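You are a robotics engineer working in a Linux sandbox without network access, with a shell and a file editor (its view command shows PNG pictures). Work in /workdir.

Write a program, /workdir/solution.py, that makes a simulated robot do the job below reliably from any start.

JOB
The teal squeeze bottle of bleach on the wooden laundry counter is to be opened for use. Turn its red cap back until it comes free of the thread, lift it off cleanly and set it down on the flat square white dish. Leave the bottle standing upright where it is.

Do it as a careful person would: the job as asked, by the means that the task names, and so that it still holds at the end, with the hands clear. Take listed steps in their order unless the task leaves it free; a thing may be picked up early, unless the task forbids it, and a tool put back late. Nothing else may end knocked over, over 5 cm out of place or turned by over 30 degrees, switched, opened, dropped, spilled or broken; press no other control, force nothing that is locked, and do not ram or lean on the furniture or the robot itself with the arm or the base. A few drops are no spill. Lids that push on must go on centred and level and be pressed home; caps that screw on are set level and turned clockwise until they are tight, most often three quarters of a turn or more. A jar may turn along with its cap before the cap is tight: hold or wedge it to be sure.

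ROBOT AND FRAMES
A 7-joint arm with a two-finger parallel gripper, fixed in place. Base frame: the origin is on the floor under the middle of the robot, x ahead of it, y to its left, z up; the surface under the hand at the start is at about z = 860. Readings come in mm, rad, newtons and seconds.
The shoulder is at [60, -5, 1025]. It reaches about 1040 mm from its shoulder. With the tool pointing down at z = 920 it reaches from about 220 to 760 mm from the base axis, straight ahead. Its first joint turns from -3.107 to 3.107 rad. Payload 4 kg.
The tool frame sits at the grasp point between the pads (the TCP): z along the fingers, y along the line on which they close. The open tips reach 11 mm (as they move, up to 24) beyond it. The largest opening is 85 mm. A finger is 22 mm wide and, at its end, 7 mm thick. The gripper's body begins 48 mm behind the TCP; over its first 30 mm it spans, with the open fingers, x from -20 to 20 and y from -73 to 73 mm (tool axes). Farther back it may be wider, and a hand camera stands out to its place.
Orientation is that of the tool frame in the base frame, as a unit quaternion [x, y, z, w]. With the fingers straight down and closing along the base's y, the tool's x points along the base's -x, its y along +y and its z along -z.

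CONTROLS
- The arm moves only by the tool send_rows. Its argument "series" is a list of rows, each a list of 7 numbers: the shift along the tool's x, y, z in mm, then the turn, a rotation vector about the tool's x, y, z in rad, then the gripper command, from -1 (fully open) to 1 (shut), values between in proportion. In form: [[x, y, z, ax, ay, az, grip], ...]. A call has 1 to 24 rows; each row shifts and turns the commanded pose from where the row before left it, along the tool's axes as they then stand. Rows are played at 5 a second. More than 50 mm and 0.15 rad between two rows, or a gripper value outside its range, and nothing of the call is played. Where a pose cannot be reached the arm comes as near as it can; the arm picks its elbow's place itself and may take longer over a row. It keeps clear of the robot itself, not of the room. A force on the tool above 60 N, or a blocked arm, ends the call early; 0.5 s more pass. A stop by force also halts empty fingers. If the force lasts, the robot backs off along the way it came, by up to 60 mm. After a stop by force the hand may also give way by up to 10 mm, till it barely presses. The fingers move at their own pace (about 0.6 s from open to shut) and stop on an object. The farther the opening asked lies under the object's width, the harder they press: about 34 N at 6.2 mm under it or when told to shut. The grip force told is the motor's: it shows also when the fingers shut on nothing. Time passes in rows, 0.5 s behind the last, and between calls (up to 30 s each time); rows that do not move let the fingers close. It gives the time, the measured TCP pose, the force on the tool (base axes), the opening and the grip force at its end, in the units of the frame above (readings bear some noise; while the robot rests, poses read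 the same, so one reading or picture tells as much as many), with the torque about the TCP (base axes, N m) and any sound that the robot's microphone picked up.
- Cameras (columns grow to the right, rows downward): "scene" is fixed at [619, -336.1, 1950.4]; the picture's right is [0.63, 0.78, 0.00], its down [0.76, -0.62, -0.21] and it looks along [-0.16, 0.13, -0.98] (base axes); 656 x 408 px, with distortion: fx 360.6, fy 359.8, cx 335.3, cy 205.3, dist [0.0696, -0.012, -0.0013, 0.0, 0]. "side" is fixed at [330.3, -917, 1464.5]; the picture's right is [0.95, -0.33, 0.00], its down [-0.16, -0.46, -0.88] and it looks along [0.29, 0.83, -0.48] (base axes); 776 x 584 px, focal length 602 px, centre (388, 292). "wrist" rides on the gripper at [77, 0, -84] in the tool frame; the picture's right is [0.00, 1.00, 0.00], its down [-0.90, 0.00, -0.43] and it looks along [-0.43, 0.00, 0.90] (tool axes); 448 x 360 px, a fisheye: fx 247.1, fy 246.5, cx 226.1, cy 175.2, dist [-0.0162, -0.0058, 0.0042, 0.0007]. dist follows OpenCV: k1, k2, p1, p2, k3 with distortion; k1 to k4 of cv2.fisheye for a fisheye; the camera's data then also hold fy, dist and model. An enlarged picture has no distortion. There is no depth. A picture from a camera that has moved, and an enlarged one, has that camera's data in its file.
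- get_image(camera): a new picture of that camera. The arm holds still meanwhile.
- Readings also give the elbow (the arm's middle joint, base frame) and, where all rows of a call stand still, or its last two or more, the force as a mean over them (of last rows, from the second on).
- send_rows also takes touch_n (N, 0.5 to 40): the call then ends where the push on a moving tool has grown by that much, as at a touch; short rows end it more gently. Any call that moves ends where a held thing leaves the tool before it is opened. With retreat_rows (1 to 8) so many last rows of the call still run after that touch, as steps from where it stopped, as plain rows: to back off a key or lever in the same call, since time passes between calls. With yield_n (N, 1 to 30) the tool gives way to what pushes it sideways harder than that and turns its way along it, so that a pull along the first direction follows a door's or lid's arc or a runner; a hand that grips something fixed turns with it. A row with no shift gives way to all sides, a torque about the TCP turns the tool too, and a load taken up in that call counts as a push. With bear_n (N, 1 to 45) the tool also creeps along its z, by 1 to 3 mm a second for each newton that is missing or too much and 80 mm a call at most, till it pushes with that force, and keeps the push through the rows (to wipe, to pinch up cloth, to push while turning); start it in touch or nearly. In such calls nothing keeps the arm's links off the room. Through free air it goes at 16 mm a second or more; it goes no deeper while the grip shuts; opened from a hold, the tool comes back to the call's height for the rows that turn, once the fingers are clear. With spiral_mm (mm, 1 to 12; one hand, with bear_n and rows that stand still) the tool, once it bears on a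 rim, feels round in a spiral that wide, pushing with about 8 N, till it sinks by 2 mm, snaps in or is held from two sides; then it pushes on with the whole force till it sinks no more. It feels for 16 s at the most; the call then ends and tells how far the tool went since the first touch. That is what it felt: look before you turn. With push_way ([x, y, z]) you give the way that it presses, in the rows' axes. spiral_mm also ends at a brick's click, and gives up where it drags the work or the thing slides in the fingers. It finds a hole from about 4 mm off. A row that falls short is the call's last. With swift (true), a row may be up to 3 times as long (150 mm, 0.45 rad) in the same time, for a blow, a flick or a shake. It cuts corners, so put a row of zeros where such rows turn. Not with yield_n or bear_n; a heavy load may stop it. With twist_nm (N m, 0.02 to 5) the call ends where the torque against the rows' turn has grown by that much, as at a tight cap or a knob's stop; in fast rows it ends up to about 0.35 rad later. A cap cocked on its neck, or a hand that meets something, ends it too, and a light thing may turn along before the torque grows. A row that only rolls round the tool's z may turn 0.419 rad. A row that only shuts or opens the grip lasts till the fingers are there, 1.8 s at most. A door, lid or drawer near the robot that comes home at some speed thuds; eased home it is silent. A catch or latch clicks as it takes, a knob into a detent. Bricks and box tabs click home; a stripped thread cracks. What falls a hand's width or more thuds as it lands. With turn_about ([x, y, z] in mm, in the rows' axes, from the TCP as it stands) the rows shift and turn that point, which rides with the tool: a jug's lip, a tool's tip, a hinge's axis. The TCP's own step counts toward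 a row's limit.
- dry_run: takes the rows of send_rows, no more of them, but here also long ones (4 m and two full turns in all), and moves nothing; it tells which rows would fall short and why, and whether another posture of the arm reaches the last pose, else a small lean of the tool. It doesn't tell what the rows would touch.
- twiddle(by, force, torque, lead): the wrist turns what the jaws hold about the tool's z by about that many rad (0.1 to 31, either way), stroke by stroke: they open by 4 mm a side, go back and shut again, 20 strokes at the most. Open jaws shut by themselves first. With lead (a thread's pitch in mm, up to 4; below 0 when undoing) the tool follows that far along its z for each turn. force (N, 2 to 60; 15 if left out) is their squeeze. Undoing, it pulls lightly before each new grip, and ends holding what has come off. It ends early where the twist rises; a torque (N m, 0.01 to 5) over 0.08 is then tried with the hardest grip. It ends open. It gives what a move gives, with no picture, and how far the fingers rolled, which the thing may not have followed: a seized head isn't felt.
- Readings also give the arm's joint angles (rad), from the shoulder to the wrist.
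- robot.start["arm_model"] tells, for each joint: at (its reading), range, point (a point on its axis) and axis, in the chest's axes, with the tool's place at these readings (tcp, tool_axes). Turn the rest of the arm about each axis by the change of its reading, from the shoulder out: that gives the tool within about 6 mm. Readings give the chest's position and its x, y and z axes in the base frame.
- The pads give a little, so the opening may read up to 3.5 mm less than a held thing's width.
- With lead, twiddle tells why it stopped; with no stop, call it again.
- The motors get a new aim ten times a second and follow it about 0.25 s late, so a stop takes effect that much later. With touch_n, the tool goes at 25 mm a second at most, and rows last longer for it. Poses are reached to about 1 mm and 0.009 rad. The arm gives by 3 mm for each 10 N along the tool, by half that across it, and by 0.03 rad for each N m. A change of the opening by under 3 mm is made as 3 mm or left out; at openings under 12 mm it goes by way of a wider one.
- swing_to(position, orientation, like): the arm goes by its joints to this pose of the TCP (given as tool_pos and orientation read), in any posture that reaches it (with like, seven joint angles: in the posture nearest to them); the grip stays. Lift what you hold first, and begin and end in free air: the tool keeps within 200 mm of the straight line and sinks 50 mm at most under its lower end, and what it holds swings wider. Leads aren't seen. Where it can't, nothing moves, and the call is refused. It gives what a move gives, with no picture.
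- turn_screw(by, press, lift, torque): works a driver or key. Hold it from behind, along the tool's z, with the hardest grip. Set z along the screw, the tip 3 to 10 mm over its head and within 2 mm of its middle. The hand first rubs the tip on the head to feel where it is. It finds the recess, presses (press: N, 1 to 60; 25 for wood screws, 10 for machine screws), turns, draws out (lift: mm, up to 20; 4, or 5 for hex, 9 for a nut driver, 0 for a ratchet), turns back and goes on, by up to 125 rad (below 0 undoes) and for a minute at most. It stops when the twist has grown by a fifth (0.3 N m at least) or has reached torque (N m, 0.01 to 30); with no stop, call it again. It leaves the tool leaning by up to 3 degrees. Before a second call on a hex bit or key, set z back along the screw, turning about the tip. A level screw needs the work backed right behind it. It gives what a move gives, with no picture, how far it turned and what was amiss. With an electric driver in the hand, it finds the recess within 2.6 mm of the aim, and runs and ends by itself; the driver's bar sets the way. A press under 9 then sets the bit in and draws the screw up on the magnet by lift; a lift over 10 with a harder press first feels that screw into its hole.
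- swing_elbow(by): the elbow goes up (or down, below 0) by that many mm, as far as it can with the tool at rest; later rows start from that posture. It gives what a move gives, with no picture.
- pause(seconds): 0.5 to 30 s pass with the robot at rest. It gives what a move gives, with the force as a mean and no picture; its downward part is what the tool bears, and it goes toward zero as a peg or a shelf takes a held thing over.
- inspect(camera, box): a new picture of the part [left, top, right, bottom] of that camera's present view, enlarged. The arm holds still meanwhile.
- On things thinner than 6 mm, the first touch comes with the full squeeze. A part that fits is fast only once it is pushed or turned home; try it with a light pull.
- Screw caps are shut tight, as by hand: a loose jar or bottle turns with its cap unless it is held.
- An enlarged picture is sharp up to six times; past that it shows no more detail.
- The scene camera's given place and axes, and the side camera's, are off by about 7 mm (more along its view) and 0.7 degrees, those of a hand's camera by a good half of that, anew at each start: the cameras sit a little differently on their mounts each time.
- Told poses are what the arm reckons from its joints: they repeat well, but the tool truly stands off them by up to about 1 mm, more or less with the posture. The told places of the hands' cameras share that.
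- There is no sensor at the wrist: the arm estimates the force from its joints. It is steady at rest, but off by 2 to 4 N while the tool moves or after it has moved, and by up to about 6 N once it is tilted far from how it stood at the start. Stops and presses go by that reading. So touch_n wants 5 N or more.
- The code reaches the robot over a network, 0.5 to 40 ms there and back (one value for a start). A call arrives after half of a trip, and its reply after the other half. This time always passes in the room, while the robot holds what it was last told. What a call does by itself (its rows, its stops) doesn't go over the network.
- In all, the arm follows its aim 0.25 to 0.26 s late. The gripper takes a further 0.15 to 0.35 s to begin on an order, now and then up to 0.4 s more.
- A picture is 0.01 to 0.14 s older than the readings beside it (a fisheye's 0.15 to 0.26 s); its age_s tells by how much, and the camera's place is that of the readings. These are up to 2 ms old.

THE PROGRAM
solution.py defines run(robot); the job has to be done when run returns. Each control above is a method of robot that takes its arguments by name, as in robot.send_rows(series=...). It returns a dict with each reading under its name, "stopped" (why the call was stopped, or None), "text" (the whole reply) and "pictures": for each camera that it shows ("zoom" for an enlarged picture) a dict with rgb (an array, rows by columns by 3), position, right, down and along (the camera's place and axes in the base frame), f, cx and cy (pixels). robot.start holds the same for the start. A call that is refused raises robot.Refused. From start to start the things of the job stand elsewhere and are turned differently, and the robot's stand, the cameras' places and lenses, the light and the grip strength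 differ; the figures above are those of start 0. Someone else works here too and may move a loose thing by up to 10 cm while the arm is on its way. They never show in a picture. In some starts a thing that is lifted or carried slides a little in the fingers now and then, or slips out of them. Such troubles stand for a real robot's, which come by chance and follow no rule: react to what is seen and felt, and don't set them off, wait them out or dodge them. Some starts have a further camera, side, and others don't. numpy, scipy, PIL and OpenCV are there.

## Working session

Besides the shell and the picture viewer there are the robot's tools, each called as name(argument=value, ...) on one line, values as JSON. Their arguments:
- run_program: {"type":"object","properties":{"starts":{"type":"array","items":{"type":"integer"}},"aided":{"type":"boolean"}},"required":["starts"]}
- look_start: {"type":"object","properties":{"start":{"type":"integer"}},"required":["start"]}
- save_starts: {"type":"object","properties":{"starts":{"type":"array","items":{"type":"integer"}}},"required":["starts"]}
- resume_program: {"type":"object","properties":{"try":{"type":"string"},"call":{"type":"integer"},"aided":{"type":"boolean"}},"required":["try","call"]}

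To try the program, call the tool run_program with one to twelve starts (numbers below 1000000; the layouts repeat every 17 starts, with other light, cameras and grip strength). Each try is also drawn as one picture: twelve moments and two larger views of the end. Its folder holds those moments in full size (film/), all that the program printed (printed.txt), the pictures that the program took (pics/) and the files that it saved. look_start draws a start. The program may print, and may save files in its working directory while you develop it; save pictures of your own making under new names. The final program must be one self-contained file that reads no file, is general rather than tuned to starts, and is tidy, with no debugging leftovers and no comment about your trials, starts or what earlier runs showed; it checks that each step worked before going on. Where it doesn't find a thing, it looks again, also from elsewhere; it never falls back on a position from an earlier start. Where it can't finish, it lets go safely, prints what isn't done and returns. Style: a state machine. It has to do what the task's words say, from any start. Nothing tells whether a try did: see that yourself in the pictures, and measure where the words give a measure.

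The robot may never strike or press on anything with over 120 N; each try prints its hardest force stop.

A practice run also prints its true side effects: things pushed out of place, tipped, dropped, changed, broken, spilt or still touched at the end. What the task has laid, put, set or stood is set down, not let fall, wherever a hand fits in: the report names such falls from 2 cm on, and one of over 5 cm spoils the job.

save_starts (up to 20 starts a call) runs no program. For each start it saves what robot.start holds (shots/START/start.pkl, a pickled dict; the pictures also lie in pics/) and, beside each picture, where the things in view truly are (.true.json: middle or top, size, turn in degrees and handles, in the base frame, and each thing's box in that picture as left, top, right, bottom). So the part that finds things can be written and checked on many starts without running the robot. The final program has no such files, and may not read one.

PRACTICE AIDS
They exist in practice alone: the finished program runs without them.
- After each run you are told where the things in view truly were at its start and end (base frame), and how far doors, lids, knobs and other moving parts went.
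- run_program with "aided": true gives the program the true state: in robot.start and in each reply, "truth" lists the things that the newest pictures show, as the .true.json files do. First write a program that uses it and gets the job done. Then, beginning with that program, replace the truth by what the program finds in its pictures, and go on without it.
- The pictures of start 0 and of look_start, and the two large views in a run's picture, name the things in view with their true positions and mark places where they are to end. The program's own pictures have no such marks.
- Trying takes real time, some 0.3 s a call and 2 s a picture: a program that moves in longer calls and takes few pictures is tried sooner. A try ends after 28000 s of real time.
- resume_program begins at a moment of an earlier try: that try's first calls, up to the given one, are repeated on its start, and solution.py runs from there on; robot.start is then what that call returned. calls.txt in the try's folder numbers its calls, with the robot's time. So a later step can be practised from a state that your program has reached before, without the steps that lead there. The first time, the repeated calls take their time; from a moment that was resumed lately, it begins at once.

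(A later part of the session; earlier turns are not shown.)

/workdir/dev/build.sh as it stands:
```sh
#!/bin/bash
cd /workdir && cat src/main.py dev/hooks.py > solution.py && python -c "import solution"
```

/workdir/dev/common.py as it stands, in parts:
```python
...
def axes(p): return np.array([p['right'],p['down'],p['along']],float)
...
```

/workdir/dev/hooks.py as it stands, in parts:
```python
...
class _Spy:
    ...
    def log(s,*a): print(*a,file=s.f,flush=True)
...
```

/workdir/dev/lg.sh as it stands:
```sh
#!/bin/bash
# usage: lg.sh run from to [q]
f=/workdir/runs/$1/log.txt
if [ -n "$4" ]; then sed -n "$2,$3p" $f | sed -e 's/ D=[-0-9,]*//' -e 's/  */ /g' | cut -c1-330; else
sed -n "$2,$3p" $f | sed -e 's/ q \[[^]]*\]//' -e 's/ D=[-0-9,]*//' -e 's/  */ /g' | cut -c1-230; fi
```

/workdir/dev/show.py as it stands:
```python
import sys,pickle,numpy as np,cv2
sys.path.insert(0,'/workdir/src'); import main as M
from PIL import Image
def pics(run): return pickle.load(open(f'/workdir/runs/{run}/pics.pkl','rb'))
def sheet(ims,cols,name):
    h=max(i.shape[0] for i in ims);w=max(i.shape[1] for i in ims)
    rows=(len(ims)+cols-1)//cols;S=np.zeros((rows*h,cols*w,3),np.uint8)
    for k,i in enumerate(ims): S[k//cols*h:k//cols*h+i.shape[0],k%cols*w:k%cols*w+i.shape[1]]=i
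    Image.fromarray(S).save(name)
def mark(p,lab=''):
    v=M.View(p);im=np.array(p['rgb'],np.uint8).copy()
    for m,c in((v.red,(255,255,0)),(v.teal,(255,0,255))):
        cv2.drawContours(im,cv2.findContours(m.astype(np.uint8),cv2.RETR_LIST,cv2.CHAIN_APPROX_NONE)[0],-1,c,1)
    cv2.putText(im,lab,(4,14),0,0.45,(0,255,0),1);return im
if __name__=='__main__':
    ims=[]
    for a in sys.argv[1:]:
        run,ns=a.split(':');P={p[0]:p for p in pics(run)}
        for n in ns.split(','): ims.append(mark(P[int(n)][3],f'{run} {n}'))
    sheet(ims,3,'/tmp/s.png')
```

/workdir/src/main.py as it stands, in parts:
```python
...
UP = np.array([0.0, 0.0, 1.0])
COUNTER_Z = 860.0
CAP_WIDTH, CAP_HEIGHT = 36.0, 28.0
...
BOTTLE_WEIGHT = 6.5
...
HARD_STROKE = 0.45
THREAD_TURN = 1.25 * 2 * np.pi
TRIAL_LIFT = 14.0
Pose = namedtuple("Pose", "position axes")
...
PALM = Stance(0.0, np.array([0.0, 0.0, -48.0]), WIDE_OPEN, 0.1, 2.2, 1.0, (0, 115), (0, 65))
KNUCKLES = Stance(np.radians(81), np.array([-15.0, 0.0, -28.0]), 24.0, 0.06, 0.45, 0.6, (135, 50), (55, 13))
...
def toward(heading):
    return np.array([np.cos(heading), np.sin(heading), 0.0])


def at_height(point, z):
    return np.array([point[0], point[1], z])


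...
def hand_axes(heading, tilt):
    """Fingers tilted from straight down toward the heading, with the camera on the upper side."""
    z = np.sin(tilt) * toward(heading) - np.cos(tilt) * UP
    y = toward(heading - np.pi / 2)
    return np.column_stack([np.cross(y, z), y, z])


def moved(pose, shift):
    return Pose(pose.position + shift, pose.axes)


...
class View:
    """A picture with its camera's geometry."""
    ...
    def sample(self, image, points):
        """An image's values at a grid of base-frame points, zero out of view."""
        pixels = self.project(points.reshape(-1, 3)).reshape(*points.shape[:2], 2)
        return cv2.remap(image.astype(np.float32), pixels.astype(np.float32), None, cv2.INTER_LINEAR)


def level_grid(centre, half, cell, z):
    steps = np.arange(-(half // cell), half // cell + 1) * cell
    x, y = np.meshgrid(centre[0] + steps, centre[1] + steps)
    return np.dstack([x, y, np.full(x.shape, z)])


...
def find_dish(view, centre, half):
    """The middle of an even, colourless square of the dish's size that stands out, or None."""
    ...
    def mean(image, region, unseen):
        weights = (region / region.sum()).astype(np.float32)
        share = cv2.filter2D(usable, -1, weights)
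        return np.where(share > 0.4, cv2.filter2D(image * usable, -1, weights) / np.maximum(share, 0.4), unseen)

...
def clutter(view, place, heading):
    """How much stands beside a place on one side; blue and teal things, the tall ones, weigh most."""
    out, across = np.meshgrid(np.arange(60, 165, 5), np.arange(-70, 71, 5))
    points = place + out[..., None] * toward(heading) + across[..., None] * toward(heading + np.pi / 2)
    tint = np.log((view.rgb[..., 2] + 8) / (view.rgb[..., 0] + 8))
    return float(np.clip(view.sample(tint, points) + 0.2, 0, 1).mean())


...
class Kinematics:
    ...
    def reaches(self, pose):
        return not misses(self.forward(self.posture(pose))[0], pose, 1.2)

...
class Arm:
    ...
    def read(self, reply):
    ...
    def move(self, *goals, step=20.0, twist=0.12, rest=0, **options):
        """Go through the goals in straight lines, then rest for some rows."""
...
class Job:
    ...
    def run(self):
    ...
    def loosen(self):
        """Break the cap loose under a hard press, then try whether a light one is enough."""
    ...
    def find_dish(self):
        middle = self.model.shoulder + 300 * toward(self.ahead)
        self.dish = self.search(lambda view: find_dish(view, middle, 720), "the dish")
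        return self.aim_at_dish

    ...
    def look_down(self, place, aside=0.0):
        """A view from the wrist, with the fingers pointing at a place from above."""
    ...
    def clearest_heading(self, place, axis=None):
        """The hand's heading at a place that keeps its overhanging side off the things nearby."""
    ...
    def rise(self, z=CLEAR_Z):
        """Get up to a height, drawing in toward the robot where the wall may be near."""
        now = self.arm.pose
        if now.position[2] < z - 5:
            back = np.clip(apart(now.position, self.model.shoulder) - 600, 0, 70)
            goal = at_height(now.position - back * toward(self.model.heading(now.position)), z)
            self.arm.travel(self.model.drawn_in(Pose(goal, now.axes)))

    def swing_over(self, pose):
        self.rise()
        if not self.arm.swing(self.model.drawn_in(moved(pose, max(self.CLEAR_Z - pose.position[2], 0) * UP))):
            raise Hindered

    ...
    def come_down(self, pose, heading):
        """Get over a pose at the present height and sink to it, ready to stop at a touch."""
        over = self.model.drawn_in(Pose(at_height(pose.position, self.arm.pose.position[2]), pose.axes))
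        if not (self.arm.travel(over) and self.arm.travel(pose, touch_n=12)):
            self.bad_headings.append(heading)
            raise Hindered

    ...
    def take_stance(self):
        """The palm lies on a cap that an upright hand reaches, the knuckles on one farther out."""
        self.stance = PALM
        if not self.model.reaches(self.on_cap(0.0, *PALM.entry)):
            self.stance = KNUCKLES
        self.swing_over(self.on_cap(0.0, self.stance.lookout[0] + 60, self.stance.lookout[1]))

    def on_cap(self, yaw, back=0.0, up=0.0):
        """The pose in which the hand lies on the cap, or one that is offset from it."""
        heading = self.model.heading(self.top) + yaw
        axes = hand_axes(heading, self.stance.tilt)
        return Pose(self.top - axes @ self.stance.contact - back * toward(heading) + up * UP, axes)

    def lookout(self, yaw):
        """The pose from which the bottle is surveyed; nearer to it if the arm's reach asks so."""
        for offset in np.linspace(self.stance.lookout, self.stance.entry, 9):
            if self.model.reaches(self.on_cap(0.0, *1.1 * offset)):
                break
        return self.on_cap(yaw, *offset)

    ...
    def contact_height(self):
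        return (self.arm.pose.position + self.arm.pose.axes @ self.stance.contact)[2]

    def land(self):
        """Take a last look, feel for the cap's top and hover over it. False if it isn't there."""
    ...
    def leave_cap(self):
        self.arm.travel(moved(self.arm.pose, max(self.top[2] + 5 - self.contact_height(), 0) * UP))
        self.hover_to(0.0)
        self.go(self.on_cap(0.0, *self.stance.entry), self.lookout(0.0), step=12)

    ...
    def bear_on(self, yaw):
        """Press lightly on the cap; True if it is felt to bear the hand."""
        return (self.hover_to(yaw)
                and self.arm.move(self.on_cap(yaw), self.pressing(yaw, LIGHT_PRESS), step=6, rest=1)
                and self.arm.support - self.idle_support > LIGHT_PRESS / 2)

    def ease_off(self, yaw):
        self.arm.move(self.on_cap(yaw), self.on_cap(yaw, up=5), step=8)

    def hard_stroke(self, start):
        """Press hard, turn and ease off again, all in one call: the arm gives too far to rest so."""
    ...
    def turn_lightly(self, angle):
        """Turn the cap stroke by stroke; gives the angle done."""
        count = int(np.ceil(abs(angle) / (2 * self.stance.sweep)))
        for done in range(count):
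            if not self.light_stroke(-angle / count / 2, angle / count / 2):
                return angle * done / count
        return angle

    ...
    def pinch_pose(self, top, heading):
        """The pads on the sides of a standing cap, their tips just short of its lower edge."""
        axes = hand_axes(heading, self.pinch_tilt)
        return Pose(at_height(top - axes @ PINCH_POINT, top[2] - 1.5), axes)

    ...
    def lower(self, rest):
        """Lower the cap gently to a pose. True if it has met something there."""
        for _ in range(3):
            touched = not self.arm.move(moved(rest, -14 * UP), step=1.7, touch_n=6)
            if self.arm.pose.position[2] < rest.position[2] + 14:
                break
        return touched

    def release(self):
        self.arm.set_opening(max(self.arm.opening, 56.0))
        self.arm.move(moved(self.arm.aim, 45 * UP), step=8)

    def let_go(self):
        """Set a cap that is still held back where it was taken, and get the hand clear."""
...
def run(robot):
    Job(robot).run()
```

```bash
cd /workdir && cat > dev/ed.py <<'E'
class Ed:
    def __init__(s,f='/workdir/src/main.py'): s.f=f;s.s=open(f).read()
    def rep(s,a,b):
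        assert s.s.count(a)==1,(s.s.count(a),a)
        s.s=s.s.replace(a,b)
    def span(s,a,b,new):
        assert s.s.count(a)==1,(s.s.count(a),a)
        i=s.s.index(a);j=s.s.index(b,i);s.s=s.s[:i]+new+s.s[j:]
    def save(s): open(s.f,'w').write(s.s)
E
cd dev && python - <<'E'
from ed import Ed
e=Ed()
e.rep('''(135, 50), (55, 13))
''','''(135, 50), (55, 13))
TIPS = KNUCKLES._replace(contact=np.array([-11.7, 0.0, 23.0]), opening=14.0, lookout=(85, 45), entry=(20, 14))
''')
e.rep("TRIAL_LIFT = 14.0\n","HOVER, TRIAL_LIFT = 4.0, 14.0\n")
e.s=e.s.replace("up=5)","up=HOVER)").replace("up=6)","up=HOVER)").replace("self.top[2] + 5 - self.contact_height()","self.top[2] + HOVER - self.contact_height()")
e.rep("        self.stance = None\n","        self.near = None         # whether an upright hand reaches over the cap\n")
e.rep('''        self.take_stance()
        return self.measure_bottle
''','''        upright = hand_axes(self.model.heading(self.top), 0.0)
        self.near = self.model.reaches(Pose(self.top - upright @ PALM.contact + PALM.entry[1] * UP, upright))
        self.swing_over(self.on_cap(0.0, self.stance.lookout[0] + 60, self.stance.lookout[1]))
        return self.measure_bottle
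''')
e.span("    def take_stance","    def on_cap",'''    @property
    def stance(self):
        """Farther out the knuckles bear the hard press; then the tips do, which keep off the wall."""
        return PALM if self.near else TIPS if self.loosened else KNUCKLES

''')
e.span("    def loosen(self)","    def unscrew",'''    def loosen(self):
        """Break the cap loose under a hard press, then try whether a light one is enough."""
        if self.land():
            turned = self.bear_on(-HARD_STROKE) and self.hard_stroke(-HARD_STROKE) and self.hard_stroke(0.0)
            if turned:
                self.ease_off(HARD_STROKE)
                turned = self.turn_lightly(HARD_STROKE) > 0
            self.leave_cap()
            self.loosened = turned
        return self.measure_bottle

    def turn_bottle_back(self):
        """Under a light press the bottle follows its cap, once that is snug."""
        self.loosened, self.turn_left = False, THREAD_TURN
        if self.land():
            self.turn_lightly(-self.bottle_turn)
            self.leave_cap()
        return self.measure_bottle

''')
e.rep("        if self.stance is KNUCKLES:\n","        if not self.near:\n")
e.span('''        """Pull a little first''',"            self.arm.move(self.pinch, step=2",'''        """Pull a little first: a cap that is still on its thread brings the bottle's weight along."""
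        self.arm.move(moved(self.pinch, TRIAL_LIFT * UP), step=3, rest=3)
        if self.idle_support - self.arm.support > 0.62 * BOTTLE_WEIGHT:
''')
e.rep('''        self.come_down(self.pinch_pose(at_height(self.dish, COUNTER_Z + 120), heading), heading)
''','''        over = self.pinch_pose(self.dish + CAP_HEIGHT * UP, heading)
        self.come_down(moved(over, -110 * over.axes[:, 2]), heading)
''')
e.span("    def let_go","def run(robot)",'''    def let_go(self):
        """Set a cap that is still held down on the counter, and get the hand clear."""
        try:
            if self.arm.holding:
                inward = self.model.heading(self.place) + np.pi
                spots = [at_height(self.place + reach * toward(inward + offset), COUNTER_Z)
                         for reach in (170, 250) for offset in np.linspace(-1.5, 1.5, 9)]
                self.overview = self.look_down(spots[4])
                spot = max(spots, key=lambda spot: bare_wood(self.overview, spot))
                heading = self.clearest_heading(spot)
                rest = self.pinch_pose(spot + CAP_HEIGHT * UP, heading)
                self.come_down(moved(rest, 25 * UP), heading)
                if self.lower(rest):
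                    self.release()
            self.rise()
        except (Hindered, Slipped, self.robot.Refused):
            print("The hand could not be brought clear.")


''')
e.span("def clutter(","# --------------------------------------------------------------------------------------- arm",'''def clutter(view, place, heading):
    """How much stands beside a place on one side; blue and teal things, the tall ones, weigh most."""
    out, across = np.meshgrid(np.arange(60, 165, 5), np.arange(-70, 71, 5))
    points = place + out[..., None] * toward(heading) + across[..., None] * toward(heading + np.pi / 2)
    return float(np.clip(view.sample(view.blueness, points) + 0.2, 0, 1).mean())


def bare_wood(view, place):
    """The share of a hand's room round a place that has the counter's colour."""
    return float(np.mean(view.sample(view.blueness, level_grid(place, 70, 5, COUNTER_Z)) < -0.35))


''')
e.rep("self.redness, self.tealness = r - g, (g + b) / 2 - r\n","self.redness, self.tealness, self.blueness = r - g, (g + b) / 2 - r, np.log((b + 8) / (r + 8))\n")
e.save()
E
./build.sh
```

```text
(no output)
```

run_program(starts=[19,24,34,35,37], aided=true)

```text
start 19: the program ran to its end; ended at 404 s after 246 calls; force stops 0; side effects: bleach was pushed out of place; picture: runs/032_start19/film.png
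truly, at the start (base frame, mm): thick bleach bottle middle [392.0, -769.0, 991.0], turned 59.0 degrees; tablet dish middle [74.0, -543.0, 864.0], turned -19.0 degrees; spin dryer crank middle [300.0, -627.0, 1013.0], turned to 0.0 degrees (shut 0.0, open 360.0)
truly, at the end (base frame, mm): thick bleach bottle middle [401.0, -774.0, 991.0], turned 102.0 degrees; tablet dish middle [74.0, -543.0, 864.0], turned -19.0 degrees; lid middle [401.0, -774.0, 1116.0], turned 2.0 degrees; spin dryer crank middle [300.0, -627.0, 1013.0], turned to 0.0 degrees (shut 0.0, open 360.0); spin dryer lid middle [163.0, -772.0, 1014.0], turned to -0.0 degrees (shut 0.0, open 95.0); hand spa plug middle [724.0, -496.0, 1090.0], turned -132.0 degrees; spin dryer basket middle [166.0, -774.0, 932.0], turned to 0.0 degrees (shut 0.0, open 360.0); hand spa middle [499.0, -387.0, 915.0], turned -132.0 degrees
truly, parts that move: spin dryer crank turns from 0 (shut) to 360 (open) degrees: 0 at the start, 0 to 0 on the way, 0 at the end; spin dryer lid turns from 0 (shut) to 95 (open) degrees: -0 at the start, -0 to -0 on the way, -0 at the end; spin dryer basket turns from 0 (shut) to 360 (open) degrees: 0 at the start, 0 to 0 on the way, 0 at the end
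Not done: unscrewing the cap, lifting it off and setting it on the dish (the step 'turn_bottle_back' keeps failing).
find_bottle measure_bottle loosen measure_bottle unscrew measure_bottle turn_bottle_back measure_bottle turn_bottle_back measure_bottle turn_bottle_back measure_bottle turn_bottle_back measure_bottle turn_bottle_back measure_bottle turn_bottle_back measure_bottle turn_bottle_back measure_bottle turn_bottle_back measure_bottle

start 24: the program ran to its end; ended at 377 s after 162 calls; force stops 0; side effects: none; picture: runs/032_start24/film.png
truly, at the start (base frame, mm): thick bleach bottle middle [577.0, 374.0, 991.0], turned -127.0 degrees; tablet dish middle [234.0, 300.0, 864.0], turned -86.0 degrees; hand spa dial middle [326.0, 432.0, 897.0], turned to 0.0 degrees (shut 0.0, open 120.0); bath thermometer middle [65.0, 467.0, 868.0], turned -43.0 degrees; thermometer button middle [4.0, 524.0, 878.0], slid to -0.0 (shut 0.0, open 3.0); rolled face cloth middle [64.0, 573.0, 886.0]; rolled face cloth middle [127.0, 630.0, 886.0]
truly, at the end (base frame, mm): thick bleach bottle middle [576.0, 373.0, 991.0], turned -110.0 degrees; tablet dish middle [234.0, 300.0, 864.0], turned -86.0 degrees; spin dryer crank middle [645.0, 233.0, 1013.0], turned to 0.0 degrees (shut 0.0, open 360.0); lid middle [481.0, 206.0, 874.0], turned -24.0 degrees; spin dryer lid middle [775.0, 83.0, 1014.0], turned to -0.0 degrees (shut 0.0, open 95.0); hand spa dial middle [326.0, 432.0, 897.0], turned to 0.0 degrees (shut 0.0, open 120.0); hand spa middle [428.0, 456.0, 915.0], turned -48.0 degrees; spin dryer basket middle [778.0, 85.0, 932.0], turned to 0.0 degrees (shut 0.0, open 360.0)
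truly, parts that move: hand spa dial turns from 0 (shut) to 120 (open) degrees: 0 at the start, 0 to 0 on the way, 0 at the end; thermometer button slides from 0 (shut) to 3 (open) mm: -0 at the start, -0 to -0 on the way, -0 at the end; spin dryer crank turns from 0 (shut) to 360 (open) degrees: 0 at the start, 0 to 0 on the way, 0 at the end; spin dryer lid turns from 0 (shut) to 95 (open) degrees: -0 at the start, -0 to -0 on the way, -0 at the end; spin dryer basket turns from 0 (shut) to 360 (open) degrees: 0 at the start, 0 to 0 on the way, 0 at the end
Not done: setting the cap on the dish (the step 'aim_at_dish' keeps failing).
find_bottle measure_bottle loosen measure_bottle unscrew measure_bottle pinch_cap lift_cap find_dish aim_at_dish set_down aim_at_dish set_down aim_at_dish set_down aim_at_dish set_down aim_at_dish set_down aim_at_dish set_down aim_at_dish set_down aim_at_dish set_down

start 34: the program ran to its end; ended at 247 s after 118 calls; force stops 0; side effects: none; picture: runs/032_start34/film.png
truly, at the start (base frame, mm): thick bleach bottle middle [744.0, -331.0, 991.0], turned -45.0 degrees; tablet dish middle [321.0, -342.0, 864.0], turned 3.0 degrees; spin dryer crank middle [599.0, -305.0, 1013.0], turned to 0.0 degrees (shut 0.0, open 360.0); hand spa dial middle [528.0, 65.0, 897.0], turned to 0.0 degrees (shut 0.0, open 120.0)
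truly, at the end (base frame, mm): thick bleach bottle middle [744.0, -331.0, 991.0], turned -42.0 degrees; tablet dish middle [321.0, -342.0, 864.0], turned 3.0 degrees; lid middle [321.0, -345.0, 878.0], turned 37.0 degrees; spin dryer crank middle [599.0, -305.0, 1013.0], turned to 0.0 degrees (shut 0.0, open 360.0); spin dryer lid middle [577.0, -502.0, 1014.0], turned to -0.0 degrees (shut 0.0, open 95.0); spin dryer basket middle [581.0, -503.0, 932.0], turned to 0.0 degrees (shut 0.0, open 360.0)
truly, parts that move: spin dryer crank turns from 0 (shut) to 360 (open) degrees: 0 at the start, 0 to 0 on the way, 0 at the end; hand spa dial turns from 0 (shut) to 120 (open) degrees: 0 at the start, 0 to 0 on the way, 0 at the end; spin dryer lid turns from 0 (shut) to 95 (open) degrees: -0 at the start, -0 to -0 on the way, -0 at the end; spin dryer basket turns from 0 (shut) to 360 (open) degrees: 0 at the start, 0 to 0 on the way, 0 at the end
Done: the cap lies on the dish and the bottle stands open in its place.
find_bottle measure_bottle loosen measure_bottle unscrew measure_bottle pinch_cap lift_cap find_dish aim_at_dish set_down verify

start 35: the program ran to its end; ended at 250 s after 117 calls; force stops 0; side effects: none; picture: runs/032_start35/film.png
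truly, at the start (base frame, mm): thick bleach bottle middle [626.0, 413.0, 991.0], turned 60.0 degrees; tablet dish middle [474.0, 170.0, 864.0], turned -10.0 degrees; hand spa dial middle [306.0, 440.0, 897.0], turned to 0.0 degrees (shut 0.0, open 120.0); hand spa middle [407.0, 473.0, 915.0], turned -44.0 degrees; lid middle [626.0, 413.0, 1112.0], turned 60.0 degrees
truly, at the end (base frame, mm): thick bleach bottle middle [626.0, 413.0, 991.0], turned 60.0 degrees; tablet dish middle [474.0, 170.0, 864.0], turned -10.0 degrees; spin dryer crank middle [640.0, 267.0, 1013.0], turned to 0.0 degrees (shut 0.0, open 360.0); lid middle [474.0, 171.0, 878.0], turned 160.0 degrees; spin dryer lid middle [782.0, 127.0, 1014.0], turned to -0.0 degrees (shut 0.0, open 95.0); spin dryer basket middle [784.0, 130.0, 932.0], turned to 0.0 degrees (shut 0.0, open 360.0); hand spa dial middle [306.0, 440.0, 897.0], turned to 0.0 degrees (shut 0.0, open 120.0); hand spa middle [407.0, 473.0, 915.0], turned -44.0 degrees
truly, parts that move: hand spa dial turns from 0 (shut) to 120 (open) degrees: 0 at the start, 0 to 0 on the way, 0 at the end; spin dryer crank turns from 0 (shut) to 360 (open) degrees: 0 at the start, 0 to 0 on the way, 0 at the end; spin dryer lid turns from 0 (shut) to 95 (open) degrees: -0 at the start, -0 to -0 on the way, -0 at the end; spin dryer basket turns from 0 (shut) to 360 (open) degrees: 0 at the start, 0 to 0 on the way, 0 at the end
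Done: the cap lies on the dish and the bottle stands open in its place.
find_bottle measure_bottle loosen measure_bottle unscrew measure_bottle pinch_cap lift_cap find_dish aim_at_dish set_down verify

start 37: the program ran to its end; ended at 244 s after 115 calls; force stops 0; side effects: none; picture: runs/032_start37/film.png
truly, at the start (base frame, mm): thick bleach bottle middle [841.0, 290.0, 991.0], turned -69.0 degrees; tablet dish middle [601.0, 108.0, 864.0], turned 83.0 degrees; hand spa dial middle [404.0, 451.0, 897.0], turned to 0.0 degrees (shut 0.0, open 120.0); bath thermometer middle [144.0, 495.0, 868.0], turned -45.0 degrees
truly, at the end (base frame, mm): thick bleach bottle middle [841.0, 291.0, 991.0], turned -58.0 degrees; tablet dish middle [601.0, 108.0, 864.0], turned 83.0 degrees; spin dryer crank middle [717.0, 242.0, 1013.0], turned to 0.0 degrees (shut 0.0, open 360.0); lid middle [606.0, 105.0, 878.0], turned -98.0 degrees; spin dryer lid middle [842.0, 87.0, 1014.0], turned to -0.0 degrees (shut 0.0, open 95.0); spin dryer basket middle [845.0, 90.0, 932.0], turned to 0.0 degrees (shut 0.0, open 360.0)
truly, parts that move: hand spa dial turns from 0 (shut) to 120 (open) degrees: 0 at the start, 0 to 0 on the way, 0 at the end; spin dryer crank turns from 0 (shut) to 360 (open) degrees: 0 at the start, 0 to 0 on the way, 0 at the end; spin dryer lid turns from 0 (shut) to 95 (open) degrees: -0 at the start, -0 to -0 on the way, -0 at the end; spin dryer basket turns from 0 (shut) to 360 (open) degrees: 0 at the start, 0 to 0 on the way, 0 at the end
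Done: the cap lies on the dish and the bottle stands open in its place.
find_bottle measure_bottle loosen measure_bottle unscrew measure_bottle pinch_cap lift_cap find_dish aim_at_dish set_down verify
```

```bash
cd /workdir && for r in 032_start19 032_start24 032_start37; do n=$(grep -n -- '== unscrew' runs/$r/log.txt | head -1 | cut -d: -f1); m=$(grep -n -- '-> unscrew' runs/$r/log.txt | head -1 | cut -d: -f1); dev/lg.sh $r $((n-1)) $m | grep -E 'send_ 15|->' | sed -e 's/cam.*idle//' | cut -c1-130; done; grep -E -- '-> (turn_b)' runs/032_start19/log.txt | sed -e 's/cam.*idle//' -e 's/ D=.*//'| head -3;  n=$(grep -n -- '== turn_b' runs/032_start19/log.txt | head -1 | cut -d: -f1); dev/lg.sh 032_start19 $n $((n+7)) | cut -c1-150; python dev/show.py 032_start24:$(grep -A6 '== set_down' runs/032_start24/log.txt | grep get_image | head -3| cut -d' ' -f1 | paste -sd,)
```

```text
 -> measure_bottle top [ 390.8 -772.4 1129. ] yaw 56 turn -2  0.9 B=392,-769,991 y59 t0 L=392,-769,1113 rel73 t0
70 send_ 15 t=115.9 [ 376.4 -758.9 1144. ] F [ 1.6 -1.4 20.4] w=13.7/0.0 B=392,-769,991 y59 t0 L=392,-769,1114 rel122 t0 
74 send_ 15 t=125.1 [ 376.4 -759.1 1144.7] F [ 2.1 -1.9 22.6] w=13.7/0.1 B=392,-769,991 y59 t0 L=392,-769,1114 rel172 t0 
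78 send_ 15 t=134.0 [ 376.4 -758.7 1145.3] F [ 1.1 -1.7 22. ] w=13.7/0.1 B=392,-769,991 y59 t0 L=392,-769,1115 rel222 t0 
82 send_ 15 t=143.0 [ 376.9 -758.4 1145.8] F [ 0.5 -0.8 22.6] w=13.7/0.1 B=392,-769,991 y59 t0 L=392,-769,1115 rel271 t0 
86 send_ 15 t=151.9 [ 375.7 -759.1 1146.1] F [-0.9 0.3 22.9] w=13.7/0.2 B=393,-771,991 y67 t0 L=393,-771,1115 rel260 t0 
90 send_ 15 t=160.9 [ 376.3 -758.6 1145.9] F [-0.5 0.6 22.8] w=13.7/0.3 B=395,-772,991 y76 t0 L=395,-772,1115 rel259 t0 
94 send_ 15 t=169.8 [ 376.3 -759.2 1145.8] F [-0.8 1.1 22.8] w=13.7/0.2 B=397,-773,991 y83 t0 L=397,-773,1115 rel260 t0 
98 send_ 15 t=179.0 [ 376.8 -759.3 1146. ] F [-0.2 0.5 23.5] w=13.7/1.0 B=399,-773,991 y94 t0 L=399,-773,1115 rel259 t0 
102 send_ 15 t=189.4 [ 376.5 -760.1 1146.1] F [ 0.8 0.5 24.1] w=13.7/0.1 B=401,-774,991 y102 t0 L=401,-774,1115 rel260 t0 
 -> unscrew top [ 390.8 -772.4 1130.7] yaw 56 turn -2  1.7 B=401,-774,991 y102 t0 L=401,-774,1116 rel260 t0
 -> measure_bottle top [ 576.5 372.8 1127.4] yaw 58 turn 4  -1.4 B=576,374,991 y-125 t0 L=576,374,1113 rel75 t0
45 send_ 15 t=84.7 [ 566.4 355.2 1142.1] F [-1.4 1.1 18.7] w=14.4/0.0 B=576,374,991 y-124 t0 L=576,374,1114 rel123 t0 
49 send_ 15 t=93.6 [ 566.5 356.3 1142.7] F [-2.3 2.9 20. ] w=14.4/0.1 B=576,374,991 y-124 t0 L=576,374,1114 rel173 t0 
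53 send_ 15 t=102.4 [ 566.9 356. 1143.1] F [-0.6 0.9 20.9] w=14.4/0.0 B=576,374,991 y-124 t0 L=576,374,1115 rel222 t0 
57 send_ 15 t=111.0 [ 566.6 356.3 1143.9] F [-3.5 1.9 21.4] w=14.4/0.0 B=576,374,991 y-124 t0 L=576,374,1115 rel272 t0 
61 send_ 15 t=119.5 [ 566.6 355.8 1143.9] F [-0.9 2.6 21.1] w=14.4/0.2 B=576,374,991 y-124 t0 L=576,374,1115 rel320 t0 
65 send_ 15 t=128.1 [ 566.6 356.1 1143.7] F [-1.5 2.5 20. ] w=14.4/0.1 B=576,374,991 y-124 t0 L=576,374,1115 rel8 t0 
69 send_ 15 t=136.6 [ 567.1 355.9 1143.5] F [-3.1 0.7 21.6] w=14.4/0.2 B=576,374,991 y-124 t0 L=576,374,1115 rel50 t0 
73 send_ 15 t=145.1 [ 568. 355.3 1143.7] F [-2.5 2.3 22.2] w=14.4/0.1 B=575,374,991 y-119 t0 L=575,374,1115 rel38 t0 
77 send_ 15 t=153.6 [ 568.3 355.7 1143.9] F [-1.3 0.2 22. ] w=14.4/0.1 B=576,374,991 y-110 t0 L=576,374,1115 rel38 t0 
 -> unscrew top [ 576.5 372.8 1128.8] yaw 58 turn 4  0.1 B=576,374,991 y-110 t0 L=576,374,1116 rel38 t0
 -> measure_bottle top [ 841.4 289.5 1127. ] yaw 110 turn 0  -2.1 B=841,290,991 y-68 t0 L=841,290,1113 rel75 t0
44 send_ 15 t=85.8 [ 826.8 274.7 1142.3] F [ 6.7 -1.4 19.8] w=13.9/0.1 B=841,290,992 y-68 t0 L=841,290,1114 rel125 t0 
48 send_ 15 t=95.0 [ 826.7 274.7 1142.7] F [ 4.5 -2.1 20.2] w=13.9/0.4 B=841,290,991 y-68 t0 L=841,290,1114 rel173 t0 
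52 send_ 15 t=104.8 [ 827.3 274.6 1143.2] F [ 7.6 -1.4 19.7] w=13.9/0.1 B=841,290,992 y-68 t0 L=841,290,1115 rel222 t0 
56 send_ 15 t=114.8 [ 826.6 275. 1143.7] F [ 4. -3.1 20.3] w=13.9/0.1 B=841,290,991 y-68 t0 L=841,290,1115 rel272 t0 
60 send_ 15 t=123.9 [ 826.4 275.6 1143.5] F [ 4.6 -2.7 20.7] w=13.9/0.0 B=841,290,991 y-68 t0 L=841,290,1115 rel312 t0 
64 send_ 15 t=133.8 [ 827.2 275.2 1143.6] F [ 4.2 -0.5 19. ] w=13.9/0.1 B=841,290,991 y-68 t0 L=841,290,1115 rel350 t0 
68 send_ 15 t=143.1 [ 827.2 274.8 1143.6] F [ 4.2 -1.9 19.4] w=13.9/0.0 B=841,290,991 y-68 t0 L=841,290,1115 rel32 t0 
72 send_ 15 t=153.1 [ 826.9 274.7 1143.6] F [ 6.5 -1. 21.2] w=13.9/0.0 B=842,290,991 y-62 t0 L=842,290,1115 rel20 t0 
76 send_ 15 t=162.6 [ 826.5 275. 1143.8] F [ 1.4 -2.9 20.2] w=13.9/0.1 B=842,291,991 y-57 t0 L=842,291,1115 rel19 t0 
 -> unscrew top [ 841.4 289.5 1128.5] yaw 110 turn 0  -1.5 B=842,291,991 y-57 t0 L=842,291,1116 rel19 t0
   -> turn_bottle_back top [ 398.8 -777.7 1130.7] yaw 106 turn 48  1.8  B=401,-774,991 y102 t0 L=401,-774,1116 rel260 t0
   -> turn_bottle_back top [ 399.  -777.6 1130.7] yaw 104 turn 46  0.2  B=401,-774,991 y102 t0 L=401,-774,1116 rel260 t0
   -> turn_bottle_back top [ 398.8 -777.9 1130.7] yaw 104 turn 46  1.9  B=401,-774,991 y102 t0 L=401,-774,1116 rel260 t0
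== turn_bottle_back
115 send_ 8 t=207.9 [ 388.1 -754.5 1154.1] F [0.3 0.2 0.9] w=85.0/0.2 B=401,-774,991 y102 t0 L=401,-774,1116 rel260 t0 
116 get_image wrist B=401,-774,991 y102 t0 L=401,-774,1116 rel260 t0
117 send_ 3 t=209.7 [ 388.1 -754.6 1154.2] F [0.3 0.2 1. ] w=23.8/0.0 B=401,-774,991 y102 t0 L=401,-774,1116 rel260 t0 
118 send_ 14 t=212.4 [ 405. -792. 1147.3] F [-0.8 1.1 1.8] w=23.8/0.0 B=401,-774,991 y102 t0 L=401,-774,1116 rel260 t0 stopped in row 11: the force on
119 send_ 17 t=216.3 [ 356.8 -682. 1191.8] F [-0.4 0.4 1.1] w=23.8/0.1 B=401,-774,991 y102 t0 L=401,-774,1116 rel260 t0 
 -> turn_bottle_back top [ 398.8 -777.7 1130.7] yaw 106 turn 48 cam [-4.1 2.8 -2.8] loose None dish None idle 1.8 B=401,-774,991 y102 t0 L=401,-774,11
== measure_bottle
```

View /tmp/s.png

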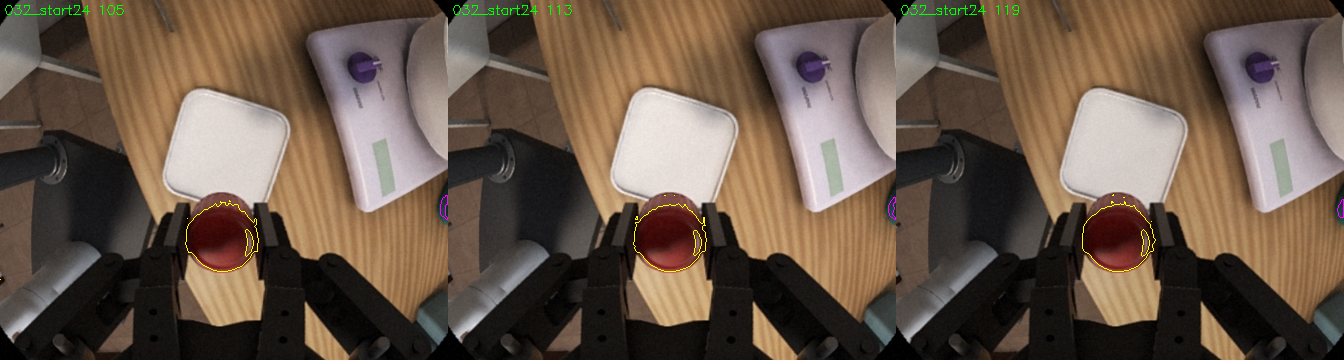

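```bash
cd /workdir && n=$(grep -n -- '== set_down' runs/032_start24/log.txt | head -1 | cut -d: -f1); dev/lg.sh 032_start24 $((n-1)) $((n+6)) | cut -c1-170; cat > dev/t6.py <<'E'
from show import *
from main import *
P={p[0]:p for p in pics('032_start24')}
v=View(P[105][3])
for h in (120,150,240): print(find_dish(v,np.array([234,300,867.]),h))
g=level_grid([234,300],120,1,867);Image.fromarray(v.sample(v.rgb,g).astype(np.uint8)).save('/tmp/s.png');print(v.rgb[150,225],v.rgb[60,225])
E
cd dev; python t6.py
```

```text
 -> aim_at_dish top [ 576.6 373.5 1128.8] yaw 70 turn 16 cam [-1.5 4.5 -1. ] loose None dish [232.4 298.9 867. ] idle -0.3 B=576,373,991 y-110 t0 L=217,274,1173 rel65 t14
== set_down
103 send_ 10 t=210.5 [ 244. 270.9 1185.2] F [-1. 0.6 1.1] w=35.2/41.8 B=576,373,991 y-110 t0 L=243,272,1173 rel116 t1 
104 send_ 12 t=218.8 [ 243.3 270.6 1000.1] F [0.3 1.2 2.8] w=34.8/41.9 B=576,373,991 y-110 t0 L=243,272,988 rel116 t1 
105 get_image wrist B=576,373,991 y-110 t0 L=243,272,988 rel116 t1
 -> set_down top [ 576.6 373.5 1128.8] yaw 70 turn 16 cam [-1.5 4.5 -1. ] loose None dish [232.4 298.9 867. ] idle -0.3 B=576,373,991 y-110 t0 L=243,272,988 rel116 t1
== aim_at_dish
106 send_ 11 t=221.9 [ 244.4 270.6 1170.6] F [1.7 1.6 1.3] w=34.8/42.0 B=576,373,991 y-110 t0 L=244,272,1159 rel116 t1 
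[354. 420. 867.]
[228. 300. 867.]
[228. 300. 867.]
[222.8727  214.26233 209.51611] [143.02739  105.57935   69.536804]
```

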